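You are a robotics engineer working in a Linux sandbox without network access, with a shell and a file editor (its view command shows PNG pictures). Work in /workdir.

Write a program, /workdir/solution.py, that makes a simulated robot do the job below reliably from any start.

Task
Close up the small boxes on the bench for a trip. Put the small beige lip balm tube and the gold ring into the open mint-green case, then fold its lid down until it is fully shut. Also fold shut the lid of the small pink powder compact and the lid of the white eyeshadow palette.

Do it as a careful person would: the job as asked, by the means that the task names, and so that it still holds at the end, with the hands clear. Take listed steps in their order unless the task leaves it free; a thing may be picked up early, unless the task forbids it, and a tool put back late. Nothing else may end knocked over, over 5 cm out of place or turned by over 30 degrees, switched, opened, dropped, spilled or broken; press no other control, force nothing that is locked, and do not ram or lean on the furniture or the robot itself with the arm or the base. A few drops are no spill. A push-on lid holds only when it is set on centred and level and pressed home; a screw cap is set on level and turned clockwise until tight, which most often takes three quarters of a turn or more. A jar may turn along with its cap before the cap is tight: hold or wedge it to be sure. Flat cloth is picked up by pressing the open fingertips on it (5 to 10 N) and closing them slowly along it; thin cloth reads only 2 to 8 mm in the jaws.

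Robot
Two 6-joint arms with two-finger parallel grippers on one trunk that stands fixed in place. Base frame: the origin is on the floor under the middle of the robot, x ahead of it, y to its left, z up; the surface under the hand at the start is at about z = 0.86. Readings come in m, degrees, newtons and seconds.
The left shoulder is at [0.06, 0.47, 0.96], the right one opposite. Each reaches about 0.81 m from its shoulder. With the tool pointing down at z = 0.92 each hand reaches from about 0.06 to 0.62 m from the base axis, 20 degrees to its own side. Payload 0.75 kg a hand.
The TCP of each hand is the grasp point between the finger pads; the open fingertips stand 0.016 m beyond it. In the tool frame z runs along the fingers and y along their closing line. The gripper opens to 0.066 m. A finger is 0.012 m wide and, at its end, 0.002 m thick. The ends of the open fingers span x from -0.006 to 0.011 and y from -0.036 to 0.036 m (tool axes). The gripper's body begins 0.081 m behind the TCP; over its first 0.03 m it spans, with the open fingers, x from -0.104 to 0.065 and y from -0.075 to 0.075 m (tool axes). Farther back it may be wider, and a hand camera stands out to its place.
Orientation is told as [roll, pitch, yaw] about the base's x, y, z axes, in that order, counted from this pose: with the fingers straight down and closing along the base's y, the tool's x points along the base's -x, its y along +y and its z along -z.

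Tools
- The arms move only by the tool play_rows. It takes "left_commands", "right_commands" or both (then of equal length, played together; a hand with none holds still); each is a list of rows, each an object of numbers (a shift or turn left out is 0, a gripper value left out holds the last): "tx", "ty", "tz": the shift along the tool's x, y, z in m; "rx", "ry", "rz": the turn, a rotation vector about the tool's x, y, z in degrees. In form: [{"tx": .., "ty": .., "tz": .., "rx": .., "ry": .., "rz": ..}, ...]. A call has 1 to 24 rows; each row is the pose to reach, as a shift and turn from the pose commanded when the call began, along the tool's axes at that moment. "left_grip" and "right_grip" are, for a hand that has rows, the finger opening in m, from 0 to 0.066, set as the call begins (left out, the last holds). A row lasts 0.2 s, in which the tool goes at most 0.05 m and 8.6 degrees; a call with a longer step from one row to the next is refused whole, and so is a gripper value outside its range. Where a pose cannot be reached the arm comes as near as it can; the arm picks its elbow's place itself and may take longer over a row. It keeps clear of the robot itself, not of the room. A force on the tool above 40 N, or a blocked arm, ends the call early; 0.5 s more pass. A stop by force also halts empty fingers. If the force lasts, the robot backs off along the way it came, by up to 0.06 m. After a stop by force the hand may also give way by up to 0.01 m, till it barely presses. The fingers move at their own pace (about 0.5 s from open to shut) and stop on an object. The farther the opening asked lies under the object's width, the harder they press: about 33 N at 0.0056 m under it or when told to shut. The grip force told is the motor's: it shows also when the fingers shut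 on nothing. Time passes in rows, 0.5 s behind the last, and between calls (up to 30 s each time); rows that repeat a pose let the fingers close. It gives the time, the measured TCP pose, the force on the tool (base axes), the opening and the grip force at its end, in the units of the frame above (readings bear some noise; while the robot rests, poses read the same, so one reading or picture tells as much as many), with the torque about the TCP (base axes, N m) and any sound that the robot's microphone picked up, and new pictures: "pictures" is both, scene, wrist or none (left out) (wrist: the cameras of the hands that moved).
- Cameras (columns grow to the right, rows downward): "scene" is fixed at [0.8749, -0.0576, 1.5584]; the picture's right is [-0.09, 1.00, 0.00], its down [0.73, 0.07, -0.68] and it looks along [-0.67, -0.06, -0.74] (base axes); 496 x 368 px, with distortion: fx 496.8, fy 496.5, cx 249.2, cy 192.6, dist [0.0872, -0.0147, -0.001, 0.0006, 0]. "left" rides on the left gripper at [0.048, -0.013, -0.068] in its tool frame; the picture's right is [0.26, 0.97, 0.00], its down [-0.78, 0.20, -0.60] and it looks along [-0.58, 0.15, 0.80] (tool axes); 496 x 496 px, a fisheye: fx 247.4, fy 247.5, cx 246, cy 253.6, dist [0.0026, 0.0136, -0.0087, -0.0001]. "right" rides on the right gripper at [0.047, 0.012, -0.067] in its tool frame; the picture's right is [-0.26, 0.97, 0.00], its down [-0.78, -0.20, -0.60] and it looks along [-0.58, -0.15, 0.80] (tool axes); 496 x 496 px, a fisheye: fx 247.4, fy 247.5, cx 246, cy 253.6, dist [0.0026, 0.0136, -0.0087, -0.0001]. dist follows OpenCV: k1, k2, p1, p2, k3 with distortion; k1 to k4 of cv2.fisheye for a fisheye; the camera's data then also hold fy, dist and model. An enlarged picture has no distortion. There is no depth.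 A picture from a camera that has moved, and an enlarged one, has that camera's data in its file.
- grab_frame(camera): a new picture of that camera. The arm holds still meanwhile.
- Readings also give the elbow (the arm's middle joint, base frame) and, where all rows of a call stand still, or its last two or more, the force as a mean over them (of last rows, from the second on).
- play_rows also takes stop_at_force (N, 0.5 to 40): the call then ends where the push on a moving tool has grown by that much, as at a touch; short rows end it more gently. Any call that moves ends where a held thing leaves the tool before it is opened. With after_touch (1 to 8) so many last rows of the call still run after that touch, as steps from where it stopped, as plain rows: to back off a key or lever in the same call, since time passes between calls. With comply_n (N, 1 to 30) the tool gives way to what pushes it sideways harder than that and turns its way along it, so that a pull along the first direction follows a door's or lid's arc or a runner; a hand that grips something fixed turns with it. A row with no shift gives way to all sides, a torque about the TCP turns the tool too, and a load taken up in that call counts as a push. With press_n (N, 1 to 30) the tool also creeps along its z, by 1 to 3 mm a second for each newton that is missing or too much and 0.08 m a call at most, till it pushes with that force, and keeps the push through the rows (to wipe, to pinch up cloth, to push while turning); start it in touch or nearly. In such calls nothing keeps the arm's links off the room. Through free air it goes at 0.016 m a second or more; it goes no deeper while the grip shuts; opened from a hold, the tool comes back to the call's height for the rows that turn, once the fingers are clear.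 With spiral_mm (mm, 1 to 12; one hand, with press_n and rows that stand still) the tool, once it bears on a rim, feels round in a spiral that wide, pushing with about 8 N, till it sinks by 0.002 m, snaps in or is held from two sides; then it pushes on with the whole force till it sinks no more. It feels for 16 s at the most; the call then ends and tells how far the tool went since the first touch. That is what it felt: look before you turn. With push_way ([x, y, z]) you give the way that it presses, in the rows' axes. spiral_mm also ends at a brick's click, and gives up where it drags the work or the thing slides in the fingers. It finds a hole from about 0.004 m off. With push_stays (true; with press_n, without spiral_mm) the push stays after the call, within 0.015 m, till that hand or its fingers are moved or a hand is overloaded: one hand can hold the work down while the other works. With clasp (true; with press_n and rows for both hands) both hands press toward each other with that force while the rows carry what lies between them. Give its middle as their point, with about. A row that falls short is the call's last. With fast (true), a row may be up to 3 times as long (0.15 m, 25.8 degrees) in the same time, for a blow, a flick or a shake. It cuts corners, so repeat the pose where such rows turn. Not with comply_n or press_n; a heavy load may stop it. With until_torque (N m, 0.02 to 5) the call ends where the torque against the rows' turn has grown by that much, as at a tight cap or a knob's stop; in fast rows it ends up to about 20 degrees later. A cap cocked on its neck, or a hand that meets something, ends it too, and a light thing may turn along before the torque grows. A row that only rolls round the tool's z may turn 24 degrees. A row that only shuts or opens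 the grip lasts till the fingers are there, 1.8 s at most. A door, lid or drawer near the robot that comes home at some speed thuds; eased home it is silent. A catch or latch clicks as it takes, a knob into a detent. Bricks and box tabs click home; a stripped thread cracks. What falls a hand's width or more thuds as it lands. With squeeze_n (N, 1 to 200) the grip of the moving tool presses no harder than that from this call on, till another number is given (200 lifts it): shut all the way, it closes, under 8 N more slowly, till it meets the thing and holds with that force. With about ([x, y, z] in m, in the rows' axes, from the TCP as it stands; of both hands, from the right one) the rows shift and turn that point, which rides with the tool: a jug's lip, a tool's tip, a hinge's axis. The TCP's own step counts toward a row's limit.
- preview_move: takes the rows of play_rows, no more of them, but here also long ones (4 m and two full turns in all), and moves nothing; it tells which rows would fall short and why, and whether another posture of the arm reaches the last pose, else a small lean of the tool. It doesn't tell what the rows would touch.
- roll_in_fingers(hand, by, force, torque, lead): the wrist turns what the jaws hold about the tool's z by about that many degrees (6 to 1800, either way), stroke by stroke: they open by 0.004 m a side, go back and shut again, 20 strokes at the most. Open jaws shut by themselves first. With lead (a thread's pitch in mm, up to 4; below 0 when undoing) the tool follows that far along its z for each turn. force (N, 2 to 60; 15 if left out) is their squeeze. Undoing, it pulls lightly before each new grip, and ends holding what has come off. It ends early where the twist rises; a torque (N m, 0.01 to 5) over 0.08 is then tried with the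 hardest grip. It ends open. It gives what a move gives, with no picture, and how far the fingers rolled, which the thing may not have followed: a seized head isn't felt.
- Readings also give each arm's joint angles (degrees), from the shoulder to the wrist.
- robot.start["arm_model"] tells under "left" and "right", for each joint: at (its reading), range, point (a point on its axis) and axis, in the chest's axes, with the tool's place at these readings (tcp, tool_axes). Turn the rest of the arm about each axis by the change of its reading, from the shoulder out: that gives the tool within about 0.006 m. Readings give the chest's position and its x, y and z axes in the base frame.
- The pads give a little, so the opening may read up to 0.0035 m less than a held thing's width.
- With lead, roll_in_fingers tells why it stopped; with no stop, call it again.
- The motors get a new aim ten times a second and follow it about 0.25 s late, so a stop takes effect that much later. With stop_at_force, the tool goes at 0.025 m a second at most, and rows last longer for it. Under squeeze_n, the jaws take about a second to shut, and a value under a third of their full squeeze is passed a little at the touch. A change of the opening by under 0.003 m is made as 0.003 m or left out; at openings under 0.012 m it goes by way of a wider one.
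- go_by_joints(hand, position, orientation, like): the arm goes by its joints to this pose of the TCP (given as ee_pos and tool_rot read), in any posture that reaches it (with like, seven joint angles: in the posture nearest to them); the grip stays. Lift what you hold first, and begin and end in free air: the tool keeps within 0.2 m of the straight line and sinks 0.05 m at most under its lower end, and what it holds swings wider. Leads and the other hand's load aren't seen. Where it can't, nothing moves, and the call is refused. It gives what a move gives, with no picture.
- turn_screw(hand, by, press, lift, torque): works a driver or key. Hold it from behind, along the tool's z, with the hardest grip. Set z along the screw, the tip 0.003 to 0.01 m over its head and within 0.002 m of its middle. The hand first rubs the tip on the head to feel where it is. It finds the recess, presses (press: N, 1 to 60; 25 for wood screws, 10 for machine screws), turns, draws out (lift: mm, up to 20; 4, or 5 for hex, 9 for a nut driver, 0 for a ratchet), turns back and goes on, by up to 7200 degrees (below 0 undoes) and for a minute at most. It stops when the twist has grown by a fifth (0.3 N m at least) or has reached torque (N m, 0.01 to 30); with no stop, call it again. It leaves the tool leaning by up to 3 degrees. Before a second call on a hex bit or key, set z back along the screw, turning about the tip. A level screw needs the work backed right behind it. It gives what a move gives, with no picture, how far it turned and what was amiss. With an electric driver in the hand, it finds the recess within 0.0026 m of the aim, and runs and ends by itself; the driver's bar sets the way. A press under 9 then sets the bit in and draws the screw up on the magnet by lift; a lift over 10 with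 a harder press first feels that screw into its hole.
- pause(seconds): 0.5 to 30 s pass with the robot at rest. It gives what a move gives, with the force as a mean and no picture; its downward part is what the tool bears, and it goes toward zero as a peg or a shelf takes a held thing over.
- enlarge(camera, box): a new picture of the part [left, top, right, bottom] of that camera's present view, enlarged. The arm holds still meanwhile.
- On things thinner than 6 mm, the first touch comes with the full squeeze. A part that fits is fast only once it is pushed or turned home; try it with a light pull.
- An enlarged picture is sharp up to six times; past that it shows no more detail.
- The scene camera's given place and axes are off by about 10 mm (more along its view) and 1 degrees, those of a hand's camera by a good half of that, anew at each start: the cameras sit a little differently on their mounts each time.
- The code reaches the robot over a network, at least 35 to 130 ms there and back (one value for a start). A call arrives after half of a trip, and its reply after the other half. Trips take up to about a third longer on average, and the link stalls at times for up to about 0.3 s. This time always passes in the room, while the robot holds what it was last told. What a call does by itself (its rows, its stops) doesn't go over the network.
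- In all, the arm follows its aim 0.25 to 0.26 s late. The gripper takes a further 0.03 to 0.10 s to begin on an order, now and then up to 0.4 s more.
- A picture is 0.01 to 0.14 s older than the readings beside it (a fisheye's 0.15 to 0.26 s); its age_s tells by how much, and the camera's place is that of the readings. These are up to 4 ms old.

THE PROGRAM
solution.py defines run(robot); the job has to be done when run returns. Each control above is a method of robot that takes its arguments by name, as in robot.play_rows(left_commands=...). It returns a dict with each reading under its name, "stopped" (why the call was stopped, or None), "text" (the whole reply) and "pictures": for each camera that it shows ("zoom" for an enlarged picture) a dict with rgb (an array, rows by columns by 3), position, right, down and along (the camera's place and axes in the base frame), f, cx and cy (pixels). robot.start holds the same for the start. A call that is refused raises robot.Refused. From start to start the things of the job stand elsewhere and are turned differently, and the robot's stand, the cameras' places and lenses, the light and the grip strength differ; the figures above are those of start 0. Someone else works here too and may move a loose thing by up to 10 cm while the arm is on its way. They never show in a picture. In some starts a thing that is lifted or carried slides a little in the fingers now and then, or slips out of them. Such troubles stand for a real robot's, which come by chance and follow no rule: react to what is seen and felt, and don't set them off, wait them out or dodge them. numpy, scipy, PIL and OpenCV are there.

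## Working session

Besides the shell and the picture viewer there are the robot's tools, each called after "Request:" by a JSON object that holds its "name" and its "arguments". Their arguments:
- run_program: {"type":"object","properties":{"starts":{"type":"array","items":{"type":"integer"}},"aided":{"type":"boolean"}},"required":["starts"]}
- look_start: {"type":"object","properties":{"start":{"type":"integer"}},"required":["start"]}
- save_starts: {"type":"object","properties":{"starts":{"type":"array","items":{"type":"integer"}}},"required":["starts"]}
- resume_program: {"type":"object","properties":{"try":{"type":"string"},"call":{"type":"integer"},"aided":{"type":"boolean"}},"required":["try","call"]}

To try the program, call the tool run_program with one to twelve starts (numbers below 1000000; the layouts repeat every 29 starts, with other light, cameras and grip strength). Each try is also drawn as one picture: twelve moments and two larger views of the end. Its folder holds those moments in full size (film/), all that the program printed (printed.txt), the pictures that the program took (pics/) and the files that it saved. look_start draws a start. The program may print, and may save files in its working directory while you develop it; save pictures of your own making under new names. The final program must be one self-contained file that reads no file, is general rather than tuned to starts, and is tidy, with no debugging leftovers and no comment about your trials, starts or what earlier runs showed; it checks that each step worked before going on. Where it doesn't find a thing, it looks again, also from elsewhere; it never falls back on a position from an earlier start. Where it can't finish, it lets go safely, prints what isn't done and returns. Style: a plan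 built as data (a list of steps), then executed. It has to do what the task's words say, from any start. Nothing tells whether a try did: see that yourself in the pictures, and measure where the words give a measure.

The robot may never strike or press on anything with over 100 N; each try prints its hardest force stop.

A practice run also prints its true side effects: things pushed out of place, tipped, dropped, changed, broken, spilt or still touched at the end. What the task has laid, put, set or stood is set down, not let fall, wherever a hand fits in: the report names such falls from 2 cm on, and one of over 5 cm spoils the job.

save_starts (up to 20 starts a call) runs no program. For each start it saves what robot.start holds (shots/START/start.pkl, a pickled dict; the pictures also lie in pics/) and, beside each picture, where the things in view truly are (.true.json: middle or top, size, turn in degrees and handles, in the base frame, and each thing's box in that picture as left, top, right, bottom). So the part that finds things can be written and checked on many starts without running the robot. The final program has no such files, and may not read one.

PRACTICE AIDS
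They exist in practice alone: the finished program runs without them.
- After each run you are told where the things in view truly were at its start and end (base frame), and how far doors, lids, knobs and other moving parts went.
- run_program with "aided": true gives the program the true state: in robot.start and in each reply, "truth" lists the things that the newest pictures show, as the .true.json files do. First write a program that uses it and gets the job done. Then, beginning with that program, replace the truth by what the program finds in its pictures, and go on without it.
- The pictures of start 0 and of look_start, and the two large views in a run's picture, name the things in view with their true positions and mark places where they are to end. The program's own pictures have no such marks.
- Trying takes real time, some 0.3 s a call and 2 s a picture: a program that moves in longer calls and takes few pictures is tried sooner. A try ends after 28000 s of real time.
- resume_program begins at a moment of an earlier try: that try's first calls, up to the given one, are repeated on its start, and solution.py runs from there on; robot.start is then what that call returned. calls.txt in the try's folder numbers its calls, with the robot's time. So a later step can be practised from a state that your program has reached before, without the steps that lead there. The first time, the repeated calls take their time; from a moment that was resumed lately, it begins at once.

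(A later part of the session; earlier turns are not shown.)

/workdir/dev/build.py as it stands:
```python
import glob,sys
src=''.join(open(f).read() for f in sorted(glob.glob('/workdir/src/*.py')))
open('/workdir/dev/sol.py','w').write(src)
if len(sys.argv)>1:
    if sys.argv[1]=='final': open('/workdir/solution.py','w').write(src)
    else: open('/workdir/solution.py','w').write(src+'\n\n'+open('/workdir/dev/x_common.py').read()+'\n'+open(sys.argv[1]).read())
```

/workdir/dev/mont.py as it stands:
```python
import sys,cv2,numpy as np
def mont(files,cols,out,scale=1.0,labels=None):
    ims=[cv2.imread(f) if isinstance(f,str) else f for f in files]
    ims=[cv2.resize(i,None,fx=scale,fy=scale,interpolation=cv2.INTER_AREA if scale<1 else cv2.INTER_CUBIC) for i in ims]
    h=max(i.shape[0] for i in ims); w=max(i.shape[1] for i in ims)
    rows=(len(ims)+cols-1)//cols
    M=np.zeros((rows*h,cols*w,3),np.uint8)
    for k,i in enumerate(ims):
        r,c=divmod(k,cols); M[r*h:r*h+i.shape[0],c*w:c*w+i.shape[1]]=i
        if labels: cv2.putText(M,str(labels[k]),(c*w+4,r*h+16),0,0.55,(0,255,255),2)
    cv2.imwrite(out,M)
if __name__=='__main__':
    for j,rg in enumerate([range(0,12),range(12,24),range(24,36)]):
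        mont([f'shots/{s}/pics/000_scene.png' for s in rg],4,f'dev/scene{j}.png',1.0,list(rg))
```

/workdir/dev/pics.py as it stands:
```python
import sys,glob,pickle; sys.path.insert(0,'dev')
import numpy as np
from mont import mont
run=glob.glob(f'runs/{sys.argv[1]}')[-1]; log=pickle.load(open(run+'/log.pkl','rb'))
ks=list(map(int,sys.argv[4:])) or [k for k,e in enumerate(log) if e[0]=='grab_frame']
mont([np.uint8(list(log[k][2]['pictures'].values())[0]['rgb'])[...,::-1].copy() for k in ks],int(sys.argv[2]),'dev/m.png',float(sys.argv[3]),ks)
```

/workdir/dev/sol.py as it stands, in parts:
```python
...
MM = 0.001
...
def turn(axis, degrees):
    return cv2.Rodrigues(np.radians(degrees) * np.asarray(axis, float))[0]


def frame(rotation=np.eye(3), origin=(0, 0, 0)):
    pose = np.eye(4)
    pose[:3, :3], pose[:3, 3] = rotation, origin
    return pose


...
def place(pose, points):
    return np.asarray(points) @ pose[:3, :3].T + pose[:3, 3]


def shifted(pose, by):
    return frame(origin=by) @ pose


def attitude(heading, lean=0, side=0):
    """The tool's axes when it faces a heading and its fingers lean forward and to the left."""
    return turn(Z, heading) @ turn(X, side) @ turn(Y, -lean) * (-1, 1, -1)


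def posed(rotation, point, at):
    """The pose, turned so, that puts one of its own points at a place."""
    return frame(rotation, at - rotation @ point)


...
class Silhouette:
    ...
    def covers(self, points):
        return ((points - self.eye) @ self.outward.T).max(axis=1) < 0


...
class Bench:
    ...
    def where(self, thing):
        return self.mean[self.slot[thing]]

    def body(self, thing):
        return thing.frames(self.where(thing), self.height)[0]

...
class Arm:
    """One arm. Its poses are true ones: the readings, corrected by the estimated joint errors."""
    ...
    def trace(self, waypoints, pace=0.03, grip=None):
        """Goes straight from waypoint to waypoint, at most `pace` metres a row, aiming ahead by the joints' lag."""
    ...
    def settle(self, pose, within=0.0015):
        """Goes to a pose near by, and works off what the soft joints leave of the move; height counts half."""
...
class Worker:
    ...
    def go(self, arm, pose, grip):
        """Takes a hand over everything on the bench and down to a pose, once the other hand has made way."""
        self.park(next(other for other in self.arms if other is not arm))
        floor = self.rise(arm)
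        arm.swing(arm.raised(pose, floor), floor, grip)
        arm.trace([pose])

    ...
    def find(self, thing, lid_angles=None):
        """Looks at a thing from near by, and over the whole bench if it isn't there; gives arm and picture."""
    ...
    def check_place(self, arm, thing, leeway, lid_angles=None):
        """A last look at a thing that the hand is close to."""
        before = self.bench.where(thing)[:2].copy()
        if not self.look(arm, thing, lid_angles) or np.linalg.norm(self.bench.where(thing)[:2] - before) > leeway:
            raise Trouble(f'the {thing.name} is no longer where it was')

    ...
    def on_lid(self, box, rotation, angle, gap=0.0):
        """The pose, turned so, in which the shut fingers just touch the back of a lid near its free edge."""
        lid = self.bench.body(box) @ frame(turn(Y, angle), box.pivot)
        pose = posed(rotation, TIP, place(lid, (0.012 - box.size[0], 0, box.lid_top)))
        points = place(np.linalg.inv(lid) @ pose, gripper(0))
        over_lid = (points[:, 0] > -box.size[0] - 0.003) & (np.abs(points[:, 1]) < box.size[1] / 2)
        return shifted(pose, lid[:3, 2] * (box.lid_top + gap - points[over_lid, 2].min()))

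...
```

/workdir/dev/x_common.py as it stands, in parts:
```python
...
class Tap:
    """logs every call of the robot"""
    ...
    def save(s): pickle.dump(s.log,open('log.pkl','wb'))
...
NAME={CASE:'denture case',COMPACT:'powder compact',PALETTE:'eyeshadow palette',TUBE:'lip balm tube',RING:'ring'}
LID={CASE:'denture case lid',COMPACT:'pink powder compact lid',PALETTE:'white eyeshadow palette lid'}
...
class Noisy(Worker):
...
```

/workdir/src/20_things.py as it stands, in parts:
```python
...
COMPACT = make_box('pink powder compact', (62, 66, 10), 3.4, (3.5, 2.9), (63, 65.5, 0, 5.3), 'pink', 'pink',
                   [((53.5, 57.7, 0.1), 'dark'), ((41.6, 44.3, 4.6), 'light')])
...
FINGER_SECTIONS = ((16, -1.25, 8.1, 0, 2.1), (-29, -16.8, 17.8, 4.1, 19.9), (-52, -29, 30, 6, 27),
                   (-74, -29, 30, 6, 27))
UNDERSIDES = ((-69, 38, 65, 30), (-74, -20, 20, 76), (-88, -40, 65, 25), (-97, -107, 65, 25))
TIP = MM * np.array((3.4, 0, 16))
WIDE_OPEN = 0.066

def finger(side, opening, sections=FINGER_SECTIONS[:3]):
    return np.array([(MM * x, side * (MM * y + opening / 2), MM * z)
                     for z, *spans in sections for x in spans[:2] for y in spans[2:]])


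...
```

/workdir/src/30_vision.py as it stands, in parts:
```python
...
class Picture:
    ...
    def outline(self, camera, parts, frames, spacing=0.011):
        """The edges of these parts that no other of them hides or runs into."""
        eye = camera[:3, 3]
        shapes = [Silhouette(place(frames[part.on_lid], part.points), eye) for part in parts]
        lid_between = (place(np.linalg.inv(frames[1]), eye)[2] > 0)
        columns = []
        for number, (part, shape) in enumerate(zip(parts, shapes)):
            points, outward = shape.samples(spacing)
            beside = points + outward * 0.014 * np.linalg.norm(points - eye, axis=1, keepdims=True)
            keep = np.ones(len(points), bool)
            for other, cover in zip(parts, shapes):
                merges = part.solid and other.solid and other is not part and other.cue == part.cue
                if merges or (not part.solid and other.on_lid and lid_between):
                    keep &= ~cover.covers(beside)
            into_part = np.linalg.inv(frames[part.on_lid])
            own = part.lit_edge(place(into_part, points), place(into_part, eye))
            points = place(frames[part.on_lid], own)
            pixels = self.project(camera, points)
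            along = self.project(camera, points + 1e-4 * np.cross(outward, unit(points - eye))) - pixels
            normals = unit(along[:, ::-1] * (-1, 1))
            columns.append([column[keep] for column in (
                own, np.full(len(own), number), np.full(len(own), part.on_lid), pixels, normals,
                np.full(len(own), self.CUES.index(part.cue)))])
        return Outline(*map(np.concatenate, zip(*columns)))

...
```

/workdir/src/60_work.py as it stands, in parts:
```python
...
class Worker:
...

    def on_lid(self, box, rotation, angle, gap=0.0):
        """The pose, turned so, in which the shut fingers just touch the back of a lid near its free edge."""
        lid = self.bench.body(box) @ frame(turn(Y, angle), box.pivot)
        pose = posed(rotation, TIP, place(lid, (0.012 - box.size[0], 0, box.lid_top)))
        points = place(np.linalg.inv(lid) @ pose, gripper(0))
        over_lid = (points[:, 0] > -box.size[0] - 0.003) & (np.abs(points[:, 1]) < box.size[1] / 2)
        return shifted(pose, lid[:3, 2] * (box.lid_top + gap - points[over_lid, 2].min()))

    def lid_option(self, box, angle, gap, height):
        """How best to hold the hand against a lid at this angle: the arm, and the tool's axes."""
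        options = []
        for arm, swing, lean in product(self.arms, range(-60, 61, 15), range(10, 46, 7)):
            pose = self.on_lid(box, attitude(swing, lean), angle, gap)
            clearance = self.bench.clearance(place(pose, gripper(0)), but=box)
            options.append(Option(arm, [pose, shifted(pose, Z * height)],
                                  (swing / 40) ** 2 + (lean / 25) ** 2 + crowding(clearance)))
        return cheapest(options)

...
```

Request:
{"name": "run_program", "arguments": {"starts": [3], "aided": true}}

```text
start 3: the program crashed; ended at 510 s after 263 calls; force stops 0; side effects: compact was pushed out of place; picture: runs/013_start3/film.png
truly, at the start (base frame, m): lip balm tube middle [0.3, -0.082, 0.87], turned -90.0 degrees; denture case middle [0.4, 0.0, 0.88], turned -90.0 degrees; ring middle [0.308, 0.08, 0.863], turned -90.0 degrees; denture case lid middle [0.448, 0.0, 0.938], turned to 100.0 degrees (shut 0.0, open 105.0); pink powder compact lid middle [0.439, -0.2, 0.901], turned to 100.0 degrees (shut 0.0, open 115.0); white eyeshadow palette lid middle [0.444, 0.2, 0.905], turned to 100.0 degrees (shut 0.0, open 115.0); powder compact middle [0.4, -0.2, 0.865], turned -90.0 degrees; eyeshadow palette middle [0.4, 0.2, 0.865], turned -90.0 degrees; measuring jug middle [0.568, -0.07, 0.925], turned -120.0 degrees; straightening brush middle [0.549, 0.175, 0.877], turned -84.0 degrees; straightening brush switch middle [0.544, 0.23, 0.89], slid to 0.0 (shut 0.0, open 0.012); gel brush middle [0.525, -0.245, 0.865], turned -86.0 degrees; honey wax tin middle [0.621, -0.244, 0.89], turned -110.0 degrees; pendant middle [0.655, 0.11, 0.864], turned 82.0 degrees
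truly, at the end (base frame, m): denture case middle [0.396, -0.004, 0.88], turned -91.0 degrees; denture case lid middle [0.395, -0.004, 0.904], turned to -0.0 degrees (shut 0.0, open 105.0); pink powder compact lid middle [0.363, -0.198, 0.898], turned to 53.6 degrees (shut 0.0, open 115.0); white eyeshadow palette lid middle [0.399, 0.2, 0.876], turned to 4.1 degrees (shut 0.0, open 115.0); nail tip stand middle [0.55, -0.42, 0.873], turned -90.0 degrees; gel brush middle [0.525, -0.245, 0.865], turned -86.0 degrees; buffing bit middle [0.553, -0.505, 0.871], turned to 0.0 degrees (shut 0.0, open 360.0); nail tip stand middle [0.64, -0.41, 0.873], turned -86.0 degrees; honey wax tin middle [0.621, -0.244, 0.89], turned -110.0 degrees; nail buffer switch middle [0.541, -0.575, 0.888], slid to 0.0 (shut 0.0, open 0.012); nail gel pot middle [0.68, -0.325, 0.871], turned -90.0 degrees; powder compact middle [0.349, -0.197, 0.865], turned -91.0 degrees; nail buffer middle [0.539, -0.585, 0.872], turned 80.0 degrees; nail lamp button middle [0.765, -0.488, 0.961], slid to -0.0 (shut 0.0, open 0.003); nail polish bottle middle [0.66, -0.56, 0.883], turned -91.0 degrees; wax warmer dial middle [0.708, -0.22, 0.885], turned to 0.0 degrees (shut 0.0, open 140.0)
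truly, parts that move: denture case lid turns from 0 (shut) to 105 (open) degrees: 100 at the start, -0 to 100.1 on the way, -0 at the end; pink powder compact lid turns from 0 (shut) to 115 (open) degrees: 100 at the start, 53.5 to 100 on the way, 53.6 at the end; white eyeshadow palette lid turns from 0 (shut) to 115 (open) degrees: 100 at the start, 4.1 to 100 on the way, 4.1 at the end; straightening brush switch slides from 0 (shut) to 12 (open) mm: 0 at the start, 0 to 0 on the way, 0 at the end; buffing bit turns from 0 (shut) to 360 (open) degrees: 0 at the start, 0 to 0 on the way, 0 at the end; ultrasonic start button slides from 0 (shut) to 3 (open) mm: -0 at the start, -0 to -0 on the way, -0 at the end; nail buffer switch slides from 0 (shut) to 12 (open) mm: 0 at the start, 0 to 0 on the way, 0 at the end; curling wand switch slides from 0 (shut) to 12 (open) mm: -0 at the start, -0 to -0 on the way, -0 at the end
14.5
  [182] press 8 right off [ 1.2  0.3 -3. ] F [-1.2, -0.5, 10.5] open 0.0 elb 114.6
  [183] press 12 right off [ 2.1  1.1 -3.4] F [0.0, 0.5, 13.2] open 0.0 elb 114.6
  [184] press 16 right off [ 2.8  1.6 -3.2] F [1.4, 1.0, 18.1] open 0.0 elb 114.7
  [185] press 20 right off [ 3.2  2.4 -3.4] F [1.5, 1.2, 22.6] open 0.0 elb 114.8
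  [186] press 24 right off [ 4.1  3.3 -3.3] F [0.1, -0.4, 26.6] open 0.0 elb 114.9
[191] look right pink pow ok h-0.7 |pow -3 -4 h-1 lid 53.2/53.6
[195] look right pink pow ok h-1.0 |pow -3 -3 h-0 lid 53.2/53.6
[200] look left white ey ok h-1.2 |eye -5 1 h0 lid 98.6/100.0
[204] look left white ey ok h-1.5 |eye -4 0 h0 lid 99.3/100.0
  [206] behind left off [-1.   1.3  0.6] F [1.6, -1.8, 5.3] open 0.0 elb 80.9
  [207] arc left off [ 1.  -1.  -1.9] F [14.5, -12.2, 0.7] open 0.0 elb 90.1
  [208] arc left off [ 0.5 -0.7  0.4] F [12.5, -10.8, -0.8] open 0.0 elb 99.2
  [209] arc left off [0.1 0.7 3.2] F [2.1, -1.9, 5.3] open 0.0 elb 105.1
[214] look left white ey NO h-1.5 |eye -3 0 h0 lid 3.0/4.1
[218] look left white ey ok h-1.5 |eye -8 2 h-0 lid 0.7/4.1
[221] look left white ey NO h-1.5 |eye -8 2 h-0 lid 0.7/4.1
[225] look left white ey ok h-1.4 |eye -9 3 h0 lid 6.1/4.1
[228] look left white ey NO h-1.4 |eye -9 3 h0 lid 6.1/4.1
[232] look left white ey NO h-1.4 |eye -9 3 h0 lid 6.1/4.1
[235] look left white ey NO h-1.4 |eye -9 3 h0 lid 6.1/4.1
[238] look left white ey NO h-1.9 |eye -8 2 h-0 lid 6.1/4.1
[241] look left white ey NO h-1.9 |eye -8 2 h-0 lid 6.1/4.1
[244] look left white ey NO h-1.9 |eye -8 2 h-0 lid 6.1/4.1
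[248] look right white ey NO h-1.9 |eye -8 2 h0 lid 6.1/4.1
[251] look right white ey NO h-1.9 |eye -8 2 h0 lid 6.1/4.1
[254] look right white ey NO h-1.8 |eye -8 2 h0 lid 6.1/4.1
[257] look right white ey NO h-1.8 |eye -8 2 h-0 lid 6.1/4.1
[260] look right white ey NO h-1.8 |eye -8 2 h-0 lid 6.1/4.1
[263] look right white ey NO h-1.8 |eye -8 2 h-0 lid 6.1/4.1
Traceback (most recent call last):
  File "solution.py", line 1114, in run
    w.find(box); w.fold(box); w.find(box,(3,30,60,100))
                              ~~~~~~^^^^^^^^^^^^^^^^^^^
  File "solution.py", line 912, in find
    raise Trouble(f'the {thing.name} is not to be seen')
<run_path>.Trouble: the white eyeshadow palette is not to be seen
```

```bash
cd /workdir; sed -n 14,75p runs/013_start3/printed.txt; python3 dev/pics.py '013*' 6 0.53 $(python3 -c "
import pickle
log=pickle.load(open('runs/013_start3/log.pkl','rb'))
print(*[k for k,e in enumerate(log) if e[0]=='grab_frame' and 56<k<226])")
```

```text
  [55] carried right off [-0.8  0.9  3.7] F [-14.7, -23.0, -3.9] open 0.022 elb 53.7
[56] look right mint-gre ok h2.3 |den -4 -1 h1 lid 97.6/100.0
  [57] above right off [ 0.7  0.8 -0.6] F [0.7, 2.5, 5.3] open 0.022 elb 53.7
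  [62] set right off [ 1.3  1.1 -0.5] F [4.9, 7.9, 9.5] open 0.022 elb 59.5
[68] look right mint-gre ok h1.4 |den -2 3 h1 lid 98.4/100.1
[73] look left gold rin ok h1.3 |rin -2 2 h-178
[77] look left gold rin ok h0.7 |rin -2 2 h-179
[79] look left gold rin ok h0.6 |rin -2 2 h-179
  [85] down left off [-0.1 -0.3  1.1] F [-0.3, 0.3, 5.4] open 0.0479 elb 92.9
  [89] carried left off [ 0.3 -2.1  4.8] F [-13.9, 22.7, -4.6] open 0.0218 elb 51.5
[90] look left mint-gre ok h0.3 |den -1 2 h1 lid 98.5/100.1
  [93] above left off [ 0.9  0.6 -0.4] F [0.9, -0.2, -8.1] open 0.0218 elb 52.3
  [99] set left off [ 1.6 -0.5 -0. ] F [0.7, -1.0, 8.2] open 0.0218 elb 57.7
[106] look right mint-gre ok h-0.0 |den -1 -3 h1 lid 98.6/100.1
[110] look right mint-gre ok h-0.1 |den -1 -3 h1 lid 98.8/100.1
[114] look right mint-gre ok h0.2 |den -3 -1 h0 lid 99.5/100.1
  [115] behind right off [ 0.3 -0.4  0.3] F [20.3, 21.8, 3.0] open 0.0 elb 55.4
  [116] arc right off [-1.3  0.3  2.2] F [15.2, 18.8, 3.1] open 0.0 elb 70.0
  [117] arc right off [ 0.8 -0.3  0.4] F [13.2, 18.4, 0.3] open 0.0 elb 79.5
  [118] arc right off [-0.5  0.8  6.9] F [2.6, 2.8, 6.0] open 0.0 elb 86.3
[123] look right mint-gre ok h0.2 |den -1 -3 h1 lid 5.3/5.5
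[127] look right mint-gre ok h0.3 |den -1 -3 h0 lid 5.1/5.5
[131] look right mint-gre ok h0.3 |den -0 -2 h0 lid 6.3/5.5
  [136] touch right off [0.4 1.4 2.4] F [4.5, 7.8, 9.9] open 0.0 elb 63.5
  [137] press 8 right off [0.5 1.6 2. ] F [4.4, 8.7, 12.3] open 0.0 elb 63.7
   * 138 ['heard: click']
  [138] press 12 right off [ 1.3  2.6 -0.2] F [6.1, 12.7, 18.6] open 0.0 elb 64.3
  [139] press 16 right off [ 1.8  3.6 -0.3] F [5.5, 10.1, 21.2] open 0.0 elb 65.1
  [140] press 20 right off [ 2.6  4.9 -0.3] F [5.5, 10.5, 25.2] open 0.0 elb 65.8
  [141] press 24 right off [ 3.6  6.  -0.6] F [5.8, 11.7, 30.2] open 0.0 elb 66.4
[146] look right mint-gre ok h0.3 |den -2 -3 h-0 lid 0.5/-0.0
[150] look right mint-gre ok h0.3 |den -6 -5 h179 lid -0.5/-0.0
[154] look right pink pow ok h0.2 |pow -3 -4 h1 lid 99.4/100.0
[158] look right pink pow ok h0.2 |pow -3 -4 h0 lid 99.3/100.0
  [160] behind right off [-1.1 -0.1  1.4] F [2.7, 0.5, 6.2] open 0.0 elb 83.1
  [161] arc right off [ 1.1 -0.9 -2.5] F [15.5, 10.6, 1.1] open 0.0 elb 92.6
  [162] arc right off [-0.9 -0.3  0.4] F [14.2, 11.0, 0.0] open 0.0 elb 99.7
  [163] arc right off [2.2 0.7 2.4] F [2.3, 0.8, 5.9] open 0.0 elb 104.3
[168] look right pink pow ok h0.1 |pow -3 -5 h-0 lid 53.5/53.7
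[172] look right pink pow ok h-0.2 |pow -3 -4 h-0 lid 53.5/53.7
[176] look right pink pow ok h-0.6 |pow -3 -4 h-0 lid 53.5/53.7
  [181] touch right off [ 0.2 -0.8 -3. ] F [-1.1, 0.2, 7.0] open 0.0 elb 114.5
  [182] press 8 right off [ 1.2  0.3 -3. ] F [-1.2, -0.5, 10.5] open 0.0 elb 114.6
  [183] press 12 right off [ 2.1  1.1 -3.4] F [0.0, 0.5, 13.2] open 0.0 elb 114.6
  [184] press 16 right off [ 2.8  1.6 -3.2] F [1.4, 1.0, 18.1] open 0.0 elb 114.7
  [185] press 20 right off [ 3.2  2.4 -3.4] F [1.5, 1.2, 22.6] open 0.0 elb 114.8
  [186] press 24 right off [ 4.1  3.3 -3.3] F [0.1, -0.4, 26.6] open 0.0 elb 114.9
[191] look right pink pow ok h-0.7 |pow -3 -4 h-1 lid 53.2/53.6
[195] look right pink pow ok h-1.0 |pow -3 -3 h-0 lid 53.2/53.6
[200] look left white ey ok h-1.2 |eye -5 1 h0 lid 98.6/100.0
[204] look left white ey ok h-1.5 |eye -4 0 h0 lid 99.3/100.0
  [206] behind left off [-1.   1.3  0.6] F [1.6, -1.8, 5.3] open 0.0 elb 80.9
  [207] arc left off [ 1.  -1.  -1.9] F [14.5, -12.2, 0.7] open 0.0 elb 90.1
  [208] arc left off [ 0.5 -0.7  0.4] F [12.5, -10.8, -0.8] open 0.0 elb 99.2
  [209] arc left off [0.1 0.7 3.2] F [2.1, -1.9, 5.3] open 0.0 elb 105.1
[214] look left white ey NO h-1.5 |eye -3 0 h0 lid 3.0/4.1
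[218] look left white ey ok h-1.5 |eye -8 2 h-0 lid 0.7/4.1
[221] look left white ey NO h-1.5 |eye -8 2 h-0 lid 0.7/4.1
[225] look left white ey ok h-1.4 |eye -9 3 h0 lid 6.1/4.1
[228] look left white ey NO h-1.4 |eye -9 3 h0 lid 6.1/4.1
[232] look left white ey NO h-1.4 |eye -9 3 h0 lid 6.1/4.1
[235] look left white ey NO h-1.4 |eye -9 3 h0 lid 6.1/4.1
```

View /workdir/dev/m.png

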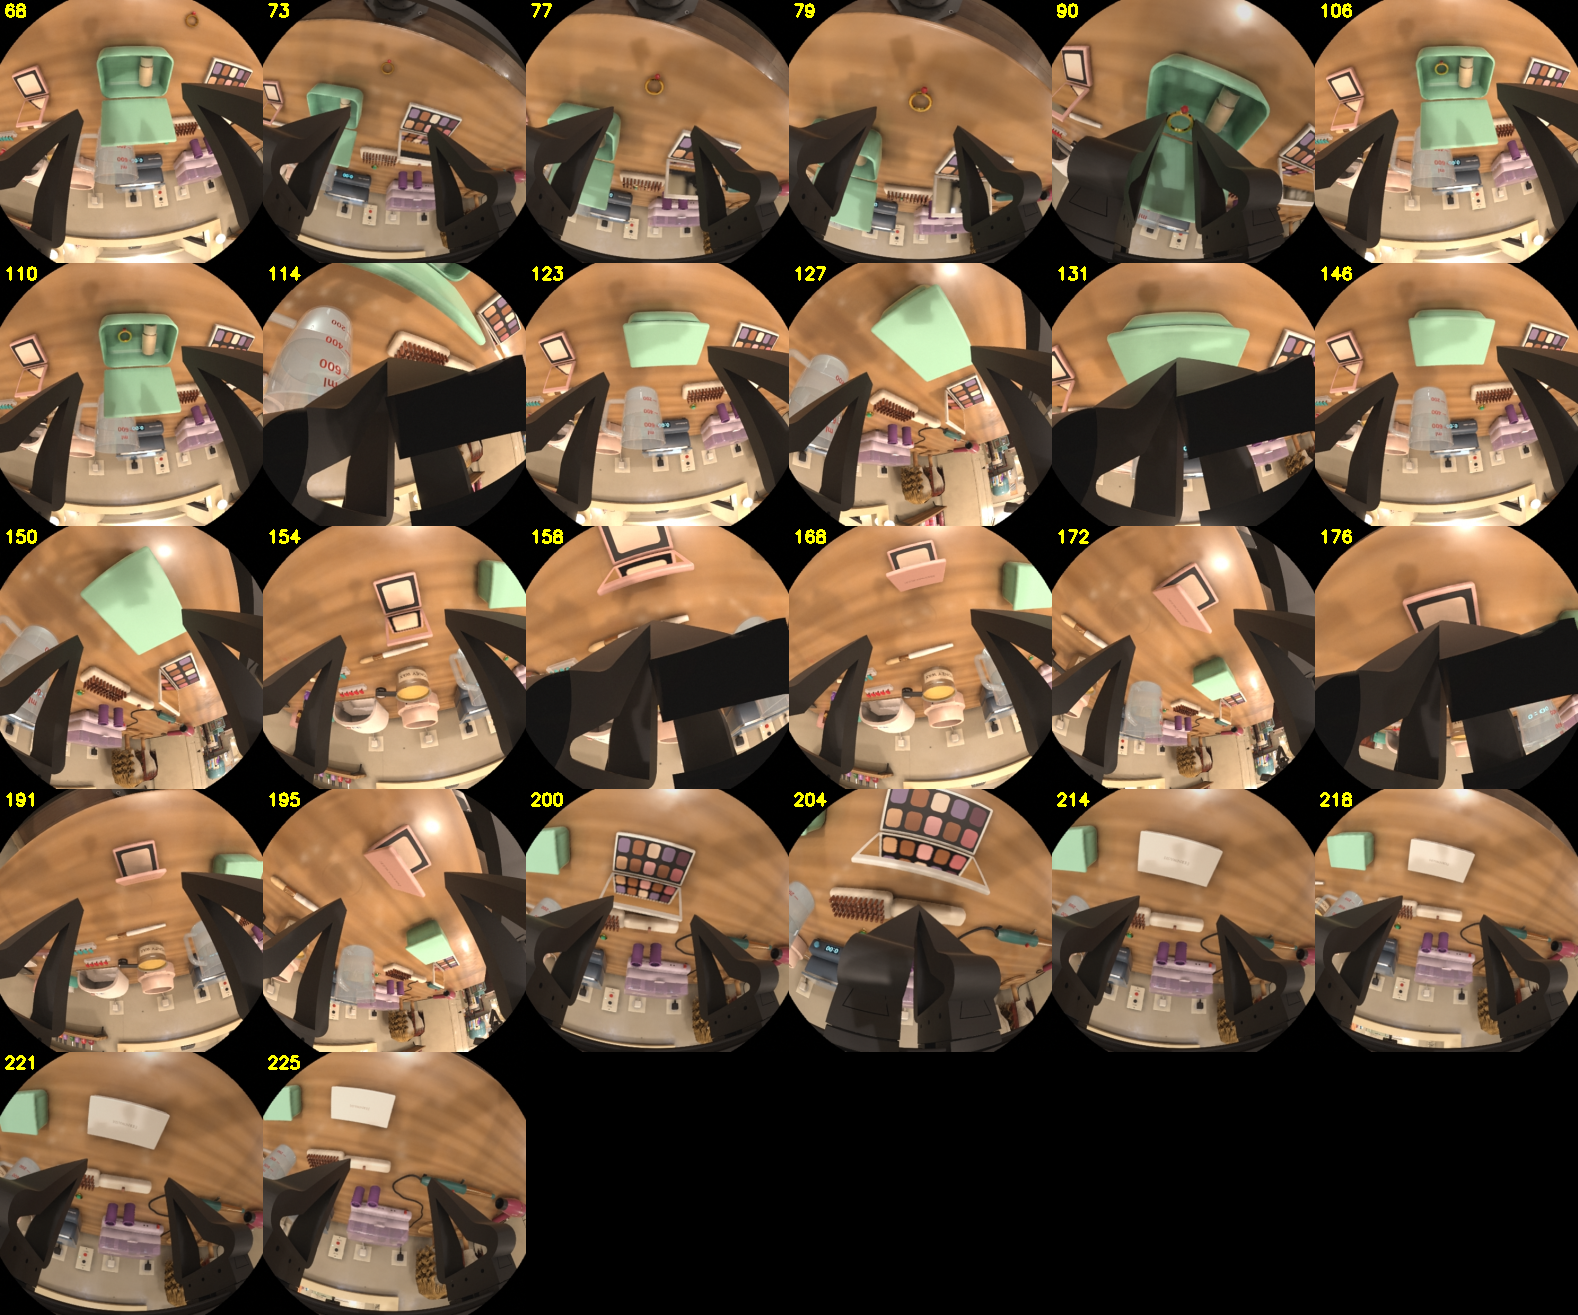

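```bash
cd /workdir
cat > dev/x4.py <<'E'
def tr(robot,box):
    robot.grab_frame(camera='scene'); t=robot.truth[NAME[box]]; return np.r_[t['centre'][:2],t['centre'][2]]*1000,robot.truth[LID[box]]['now'],t['yaw']
def run(robot):
    robot=Tap(robot); w=Noisy(robot)
    try:
        for box in (COMPACT,):
            w.find(box); b=w.bench; arm=w.arms[1]; rot=attitude(b.where(box)[2],45); a0=b.where(box)[3]
            w.go(arm,shifted(w.on_lid(box,rot,a0,0.013),Z*0.035),0); w.check_place(arm,box,0.02); a0=b.where(box)[3]
            arm.settle(w.on_lid(box,rot,a0,0.010)); p0=tr(robot,box)[0]
            for a in np.linspace(a0,4,11):
                pose=w.on_lid(box,rot,a); arm.trace([pose],pace=0.007); p,l,y=tr(robot,box)
                print(f'plan {a:.0f} lid {l} moved',(p-p0).round(0),y,'off',((arm.pose-pose)[:3,3]*1000).round(1))
            arm.trace([shifted(arm.pose,Z*0.03)]); print(tr(robot,box)[1])
    finally: robot.save()
E
python3 dev/build.py dev/x4.py
```

```text
(no output)
```

Request:
{"name": "run_program", "arguments": {"starts": [3], "aided": true}}

```text
start 3: the program crashed; ended at 24 s after 10 calls; force stops 0; side effects: none; picture: runs/014_start3/film.png
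truly, at the start (base frame, m): lip balm tube middle [0.3, -0.082, 0.87], turned -90.0 degrees; denture case middle [0.4, 0.0, 0.88], turned -90.0 degrees; ring middle [0.308, 0.08, 0.863], turned -90.0 degrees; denture case lid middle [0.448, 0.0, 0.938], turned to 100.0 degrees (shut 0.0, open 105.0); pink powder compact lid middle [0.439, -0.2, 0.901], turned to 100.0 degrees (shut 0.0, open 115.0); white eyeshadow palette lid middle [0.444, 0.2, 0.905], turned to 100.0 degrees (shut 0.0, open 115.0); powder compact middle [0.4, -0.2, 0.865], turned -90.0 degrees; eyeshadow palette middle [0.4, 0.2, 0.865], turned -90.0 degrees; measuring jug middle [0.568, -0.07, 0.925], turned -120.0 degrees; straightening brush middle [0.549, 0.175, 0.877], turned -84.0 degrees; straightening brush switch middle [0.544, 0.23, 0.89], slid to 0.0 (shut 0.0, open 0.012); gel brush middle [0.525, -0.245, 0.865], turned -86.0 degrees; honey wax tin middle [0.621, -0.244, 0.89], turned -110.0 degrees; pendant middle [0.655, 0.11, 0.864], turned 82.0 degrees
truly, at the end (base frame, m): lip balm tube middle [0.3, -0.082, 0.87], turned -90.0 degrees; denture case middle [0.4, 0.0, 0.88], turned -90.0 degrees; ring middle [0.308, 0.08, 0.863], turned -90.0 degrees; denture case lid middle [0.448, 0.0, 0.938], turned to 100.0 degrees (shut 0.0, open 105.0); pink powder compact lid middle [0.439, -0.2, 0.901], turned to 100.0 degrees (shut 0.0, open 115.0); white eyeshadow palette lid middle [0.444, 0.2, 0.905], turned to 100.0 degrees (shut 0.0, open 115.0); honey wax tin middle [0.621, -0.244, 0.89], turned -110.0 degrees; gel brush middle [0.525, -0.245, 0.865], turned -86.0 degrees; measuring jug middle [0.568, -0.07, 0.925], turned -120.0 degrees; nail gel pot middle [0.68, -0.325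, 0.871], turned -90.0 degrees; powder compact middle [0.4, -0.2, 0.865], turned -90.0 degrees; wax warmer middle [0.798, -0.22, 0.91], turned -90.0 degrees; ultrasonic start button middle [0.727, -0.04, 0.887], slid to -0.0 (shut 0.0, open 0.003); nail tip stand middle [0.64, -0.41, 0.873], turned -86.0 degrees; nail tip stand middle [0.55, -0.42, 0.873], turned -90.0 degrees; buffing bit middle [0.553, -0.505, 0.871], turned to 0.0 degrees (shut 0.0, open 360.0)
truly, parts that move: denture case lid turns from 0 (shut) to 105 (open) degrees: 100 at the start, 100 to 100 on the way, 100 at the end; pink powder compact lid turns from 0 (shut) to 115 (open) degrees: 100 at the start, 100 to 100 on the way, 100 at the end; white eyeshadow palette lid turns from 0 (shut) to 115 (open) degrees: 100 at the start, 100 to 100 on the way, 100 at the end; straightening brush switch slides from 0 (shut) to 12 (open) mm: 0 at the start, 0 to 0 on the way, 0 at the end; buffing bit turns from 0 (shut) to 360 (open) degrees: 0 at the start, 0 to 0 on the way, 0 at the end; ultrasonic cleaner lid turns from 0 (shut) to 100 (open) degrees: -0 at the start, -0 to -0 on the way, -0 at the end; ultrasonic start button slides from 0 (shut) to 3 (open) mm: -0 at the start, -0 to -0 on the way, -0 at the end
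[4] look right pink pow ok h0.6 |pow 7 -6 h-1 lid 99.5/100.0 |lip 9 -5 h-91 |rin 13 -9 h-179
[7] look right pink pow ok h-0.0 |pow 7 -4 h-0 lid 99.4/100.0
[10] look right pink pow NO h-0.0 |pow 7 -4 h-0 lid 99.4/100.0
Traceback (most recent call last):
  File "solution.py", line 1114, in run
    w.go(arm,shifted(w.on_lid(box,rot,a0,0.013),Z*0.035),0); w.check_place(arm,box,0.02); a0=b.where(box)[3]
                                                             ~~~~~~~~~~~~~^^^^^^^^^^^^^^
  File "solution.py", line 918, in check_place
    raise Trouble(f'the {thing.name} is no longer where it was')
<run_path>.Trouble: the pink powder compact is no longer where it was
```

```bash
cd /workdir; python3 dev/rl.py '014*:10' '013*:214,221,150' | cut -c1-420
```

```text
014*:10 10 pink powder compact vis 0.00 False []
013*:214,221,150 150 mint-green case vis 0.90 False [(0.73, [25, 170], [81, 187], [81, 211], 4.2, [-0.0, -0.002, -0.357, -1.01])]
013*:214,221,150 214 white eyeshadow palette vis 1.00 False [(0.58, [53, 127, 0], [153, 158, 0], [153, 158, 0], 0.7, [-0.002, -0.0, -0.087, -1.131]), (0.57, [60, 118, 0], [152, 158, 0], [152, 158, 0], 12.3, [-0.003, -0.0, -0.022, 0.166]), (0.43, [65, 46, 0], [87, 88, 81], [87, 88, 81], 3.1, [0.003, 0.001, 0.158, 47.809]), (0.29, [98, 0, 0], [107, 88, 145], [107, 108, 145], 3.1, [-0.005, 0.002, -0.056, 97.0])]
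013*:214,221,150 221 white eyeshadow palette vis 1.00 False [(0.56, [51, 119, 0], [148, 153, 0], [148, 153, 0], 0.3, [0.004, -0.002, 0.321, -0.209]), (0.62, [67, 119, 0], [148, 154, 0], [148, 154, 0], 11.9, [0.002, -0.002, 0.49, 1.786]), (0.4, [49, 45, 6], [84, 85, 79], [84, 85, 79], 10.7, [0.009, -0.006, 0.646, 47.694]), (0.3, [96, 0, 4], [104, 87, 141], [104, 106, 141], 0.5, [0.0, -0.0, 0.379, 99.253]), (0.21, [17,
```

View /workdir/dev/m.png

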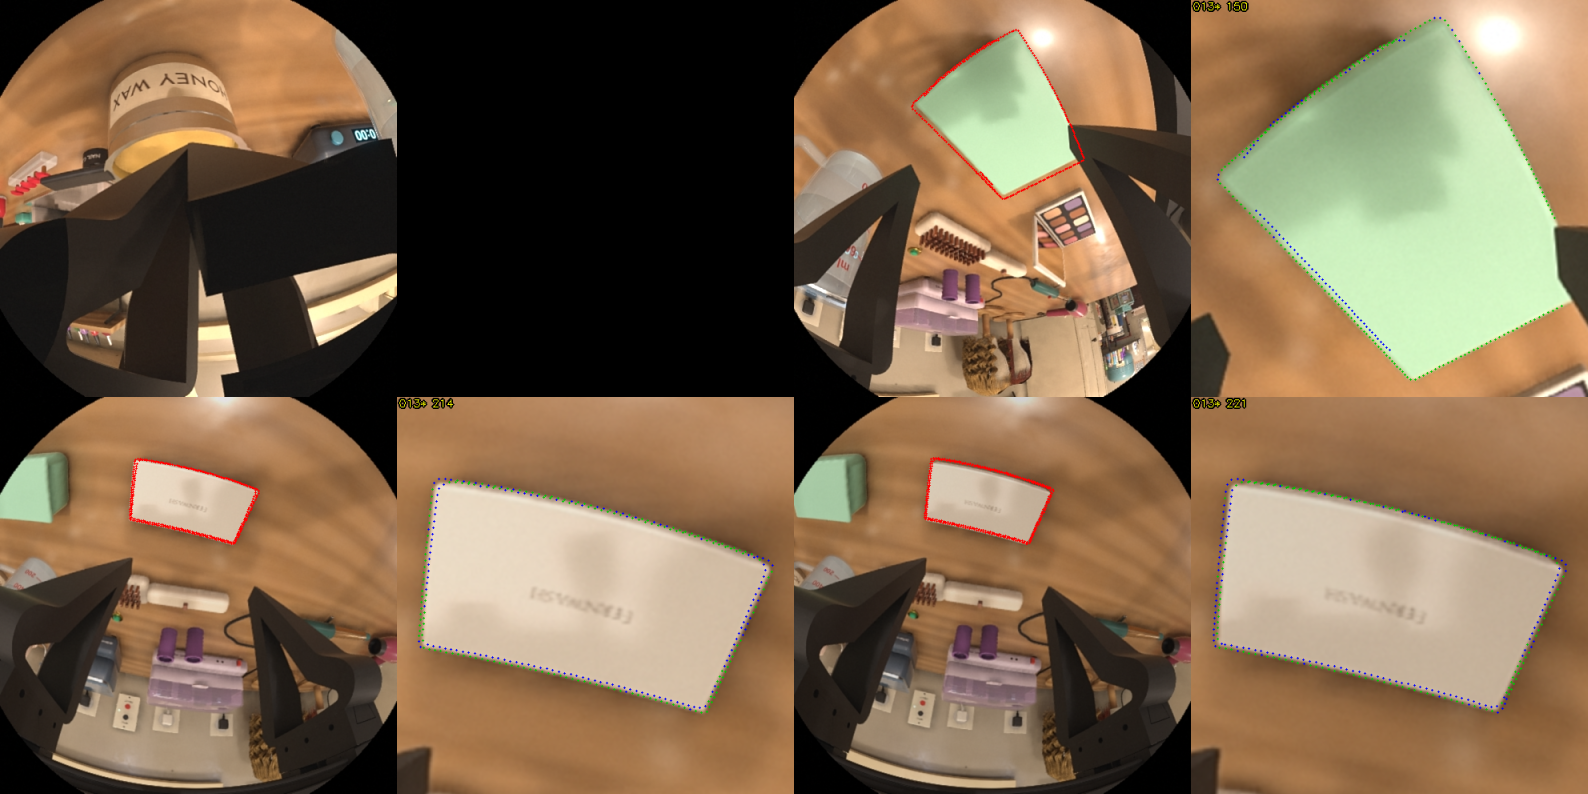

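```bash
cd /workdir; python3 - <<'E'
p='src/30_vision.py'; s=open(p).read()
s=s.replace("keep &= ~cover.covers(beside)","keep &= ~cover.covers(points) & ~cover.covers(beside)")
open(p,'w').write(s)
p='dev/x4.py'; s=open(p).read()
s=s.replace("shifted(w.on_lid(box,rot,a0,0.013),Z*0.035)","shifted(w.on_lid(box,rot,a0,0),(-0.05,0,0.04))").replace("arm.settle(w.on_lid(box,rot,a0,0.010))","arm.trace([shifted(w.on_lid(box,rot,a0,0.010),Z*0.02)]); arm.settle(w.on_lid(box,rot,a0,0.010))")
open(p,'w').write(s)
E
python3 dev/build.py dev/x4.py; python3 dev/rl.py '013*:214,221,150,146,123,127' | cut -c1-200
```

```text
013*:214,221,150,146,123,127 123 mint-green case vis 1.00 True [(0.89, [44, 104], [53, 113], [53, 113], 0.7, [0.0, 0.0, 0.025, 2.43]), (0.84, [41, 98], [53, 113], [53, 113], 9.8, [0.0, 0.0, 0.027, 2.6
013*:214,221,150,146,123,127 127 mint-green case vis 0.89 True [(0.88, [36, 122], [43, 137], [43, 159], 1.2, [-0.0, 0.001, -0.274, -0.216])]
013*:214,221,150,146,123,127 146 mint-green case vis 0.99 True [(0.86, [42, 105], [50, 120], [50, 120], 0.7, [-0.003, -0.005, -0.43, -6.426])]
013*:214,221,150,146,123,127 150 mint-green case vis 0.88 True [(0.95, [31, 148], [32, 156], [32, 180], 3.2, [-0.0, -0.001, -0.347, -1.078])]
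013*:214,221,150,146,123,127 214 white eyeshadow palette vis 1.00 True [(0.91, [0, 143, 0], [0, 157, 0], [0, 157, 0], 0.4, [-0.001, -0.0, -0.039, -1.675]), (0.92, [0, 144, 0], [0, 157, 0], [0, 157, 0]
013*:214,221,150,146,123,127 221 white eyeshadow palette vis 1.00 True [(0.87, [0, 132, 0], [0, 152, 0], [0, 152, 0], 0.5, [0.004, -0.002, 0.461, 0.143]), (0.88, [0, 134, 0], [0, 152, 0], [0, 152, 0],
```

Request:
{"name": "run_program", "arguments": {"starts": [3], "aided": true}}

```text
start 3: the program crashed; ended at 24 s after 10 calls; force stops 0; side effects: none; picture: runs/015_start3/film.png
truly, at the start (base frame, m): lip balm tube middle [0.3, -0.082, 0.87], turned -90.0 degrees; denture case middle [0.4, 0.0, 0.88], turned -90.0 degrees; ring middle [0.308, 0.08, 0.863], turned -90.0 degrees; denture case lid middle [0.448, 0.0, 0.938], turned to 100.0 degrees (shut 0.0, open 105.0); pink powder compact lid middle [0.439, -0.2, 0.901], turned to 100.0 degrees (shut 0.0, open 115.0); white eyeshadow palette lid middle [0.444, 0.2, 0.905], turned to 100.0 degrees (shut 0.0, open 115.0); powder compact middle [0.4, -0.2, 0.865], turned -90.0 degrees; eyeshadow palette middle [0.4, 0.2, 0.865], turned -90.0 degrees; measuring jug middle [0.568, -0.07, 0.925], turned -120.0 degrees; straightening brush middle [0.549, 0.175, 0.877], turned -84.0 degrees; straightening brush switch middle [0.544, 0.23, 0.89], slid to 0.0 (shut 0.0, open 0.012); gel brush middle [0.525, -0.245, 0.865], turned -86.0 degrees; honey wax tin middle [0.621, -0.244, 0.89], turned -110.0 degrees; pendant middle [0.655, 0.11, 0.864], turned 82.0 degrees
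truly, at the end (base frame, m): lip balm tube middle [0.3, -0.082, 0.87], turned -90.0 degrees; denture case middle [0.4, 0.0, 0.88], turned -90.0 degrees; ring middle [0.308, 0.08, 0.863], turned -90.0 degrees; denture case lid middle [0.448, 0.0, 0.938], turned to 100.0 degrees (shut 0.0, open 105.0); pink powder compact lid middle [0.439, -0.2, 0.901], turned to 100.0 degrees (shut 0.0, open 115.0); white eyeshadow palette lid middle [0.444, 0.2, 0.905], turned to 100.0 degrees (shut 0.0, open 115.0); gel brush middle [0.525, -0.245, 0.865], turned -86.0 degrees; honey wax tin middle [0.621, -0.244, 0.89], turned -110.0 degrees; powder compact middle [0.4, -0.2, 0.865], turned -90.0 degrees; measuring jug middle [0.568, -0.07, 0.925], turned -120.0 degrees; nail gel pot middle [0.68, -0.325, 0.871], turned -90.0 degrees; nail tip stand middle [0.55, -0.42, 0.873], turned -90.0 degrees; nail tip stand middle [0.64, -0.41, 0.873], turned -86.0 degrees; ultrasonic start button middle [0.727, -0.04, 0.887], slid to -0.0 (shut 0.0, open 0.003); wax warmer middle [0.798, -0.22, 0.91], turned -90.0 degrees; buffing bit middle [0.553, -0.505, 0.871], turned to 0.0 degrees (shut 0.0, open 360.0)
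truly, parts that move: denture case lid turns from 0 (shut) to 105 (open) degrees: 100 at the start, 100 to 100 on the way, 100 at the end; pink powder compact lid turns from 0 (shut) to 115 (open) degrees: 100 at the start, 100 to 100 on the way, 100 at the end; white eyeshadow palette lid turns from 0 (shut) to 115 (open) degrees: 100 at the start, 100 to 100 on the way, 100 at the end; straightening brush switch slides from 0 (shut) to 12 (open) mm: 0 at the start, 0 to 0 on the way, 0 at the end; buffing bit turns from 0 (shut) to 360 (open) degrees: 0 at the start, 0 to 0 on the way, 0 at the end; ultrasonic start button slides from 0 (shut) to 3 (open) mm: -0 at the start, -0 to -0 on the way, -0 at the end
[4] look right pink pow ok h0.5 |pow 5 -6 h-1 lid 100.0/100.0 |lip 8 -5 h-91 |rin 11 -8 h-179
[7] look right pink pow ok h-0.5 |pow 7 -3 h-0 lid 99.5/100.0
[10] look right pink pow NO h-0.5 |pow 7 -3 h-0 lid 99.5/100.0
Traceback (most recent call last):
  File "solution.py", line 1114, in run
    w.go(arm,shifted(w.on_lid(box,rot,a0,0),(-0.05,0,0.04)),0); w.check_place(arm,box,0.02); a0=b.where(box)[3]
                                                                ~~~~~~~~~~~~~^^^^^^^^^^^^^^
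  File "solution.py", line 918, in check_place
    raise Trouble(f'the {thing.name} is no longer where it was')
<run_path>.Trouble: the pink powder compact is no longer where it was
```

```bash
cd /workdir; python3 dev/rl.py '015*:10' | cut -c1-420
```

```text
015*:10 10 pink powder compact vis 0.00 False []
```

View /workdir/dev/m.png

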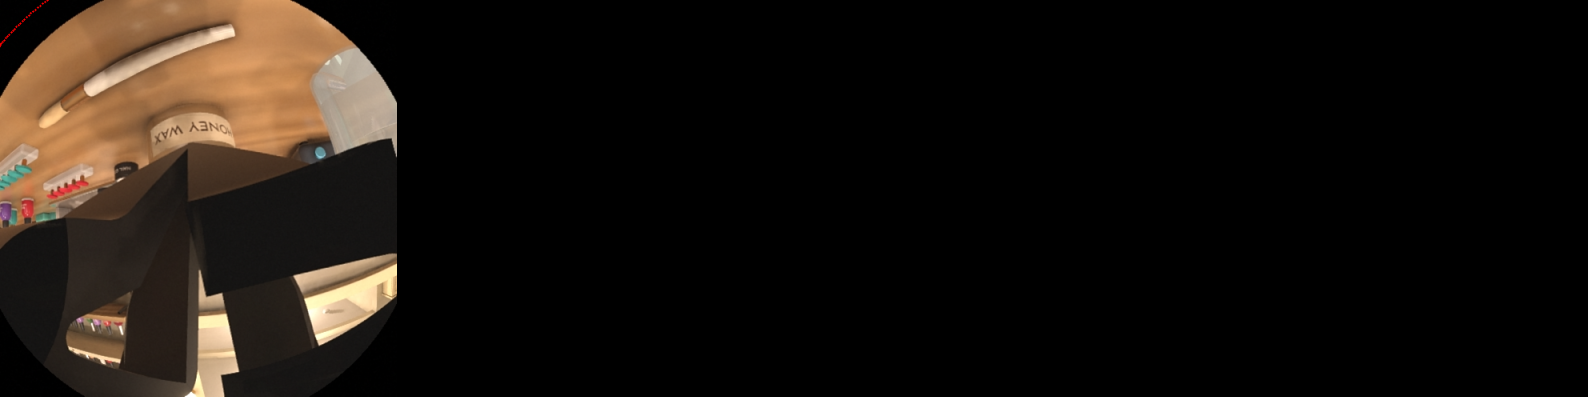

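```bash
cd /workdir; python3 - <<'E'
p='src/60_work.py'; s=open(p).read()
a=s.index("    def on_lid("); b=s.index("    def lid_option(")
s=s[:a]+'''    def on_lid(self, box, rotation, angle):
        """The pose, turned so, in which the shut fingers lie on a lid's free edge, or their tips just behind it."""
        lid = self.bench.body(box) @ frame(turn(Y, angle), box.pivot)
        pose = posed(rotation, FLANK, place(lid, (-box.size[0] - 0.002, 0, box.lid_top)))
        tips = place(np.linalg.inv(lid) @ pose, finger(1, 0, FINGER_SECTIONS[:1]))
        return shifted(pose, lid[:3, 2] * max(box.lid_top - tips[:, 2].min(), 0))

'''+s[b:]
open(p,'w').write(s)
p='src/20_things.py'; s=open(p).read()
s=s.replace("TIP = MM * np.array((3.4, 0, 16))\n","TIP, FLANK = MM * np.array(((3.4, 0, 16), (10.3, 0, 6)))\n")
open(p,'w').write(s)
E
cat > dev/x4.py <<'E'
def tr(robot,box):
    robot.grab_frame(camera='scene'); t=robot.truth[NAME[box]]; return np.r_[t['centre'][:2],t['centre'][2]]*1000,robot.truth[LID[box]]['now'],t['yaw']
def run(robot):
    robot=Tap(robot); w=Noisy(robot)
    try:
        for box in (COMPACT,):
            w.find(box); b=w.bench; arm=w.arms[1]; rot=attitude(b.where(box)[2],45); a0=b.where(box)[3]
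            w.go(arm,shifted(w.on_lid(box,rot,a0),(-0.05,0,0.04)),0); w.check_place(arm,box,0.02); a0=b.where(box)[3]
            arm.trace([shifted(w.on_lid(box,rot,a0),Z*0.025)]); arm.settle(shifted(w.on_lid(box,rot,a0),Z*0.007)); p0=tr(robot,box)[0]
            for a in np.linspace(a0,4,11):
                pose=w.on_lid(box,rot,a); arm.trace([pose],pace=0.007); p,l,y=tr(robot,box)
                print(f'plan {a:.0f} lid {l} moved',(p-p0).round(0),y,'off',((arm.pose-pose)[:3,3]*1000).round(1))
            arm.trace([shifted(arm.pose,Z*0.03)]); print(tr(robot,box)[1])
    finally: robot.save()
E
python3 dev/build.py dev/x4.py
```

```text
(no output)
```

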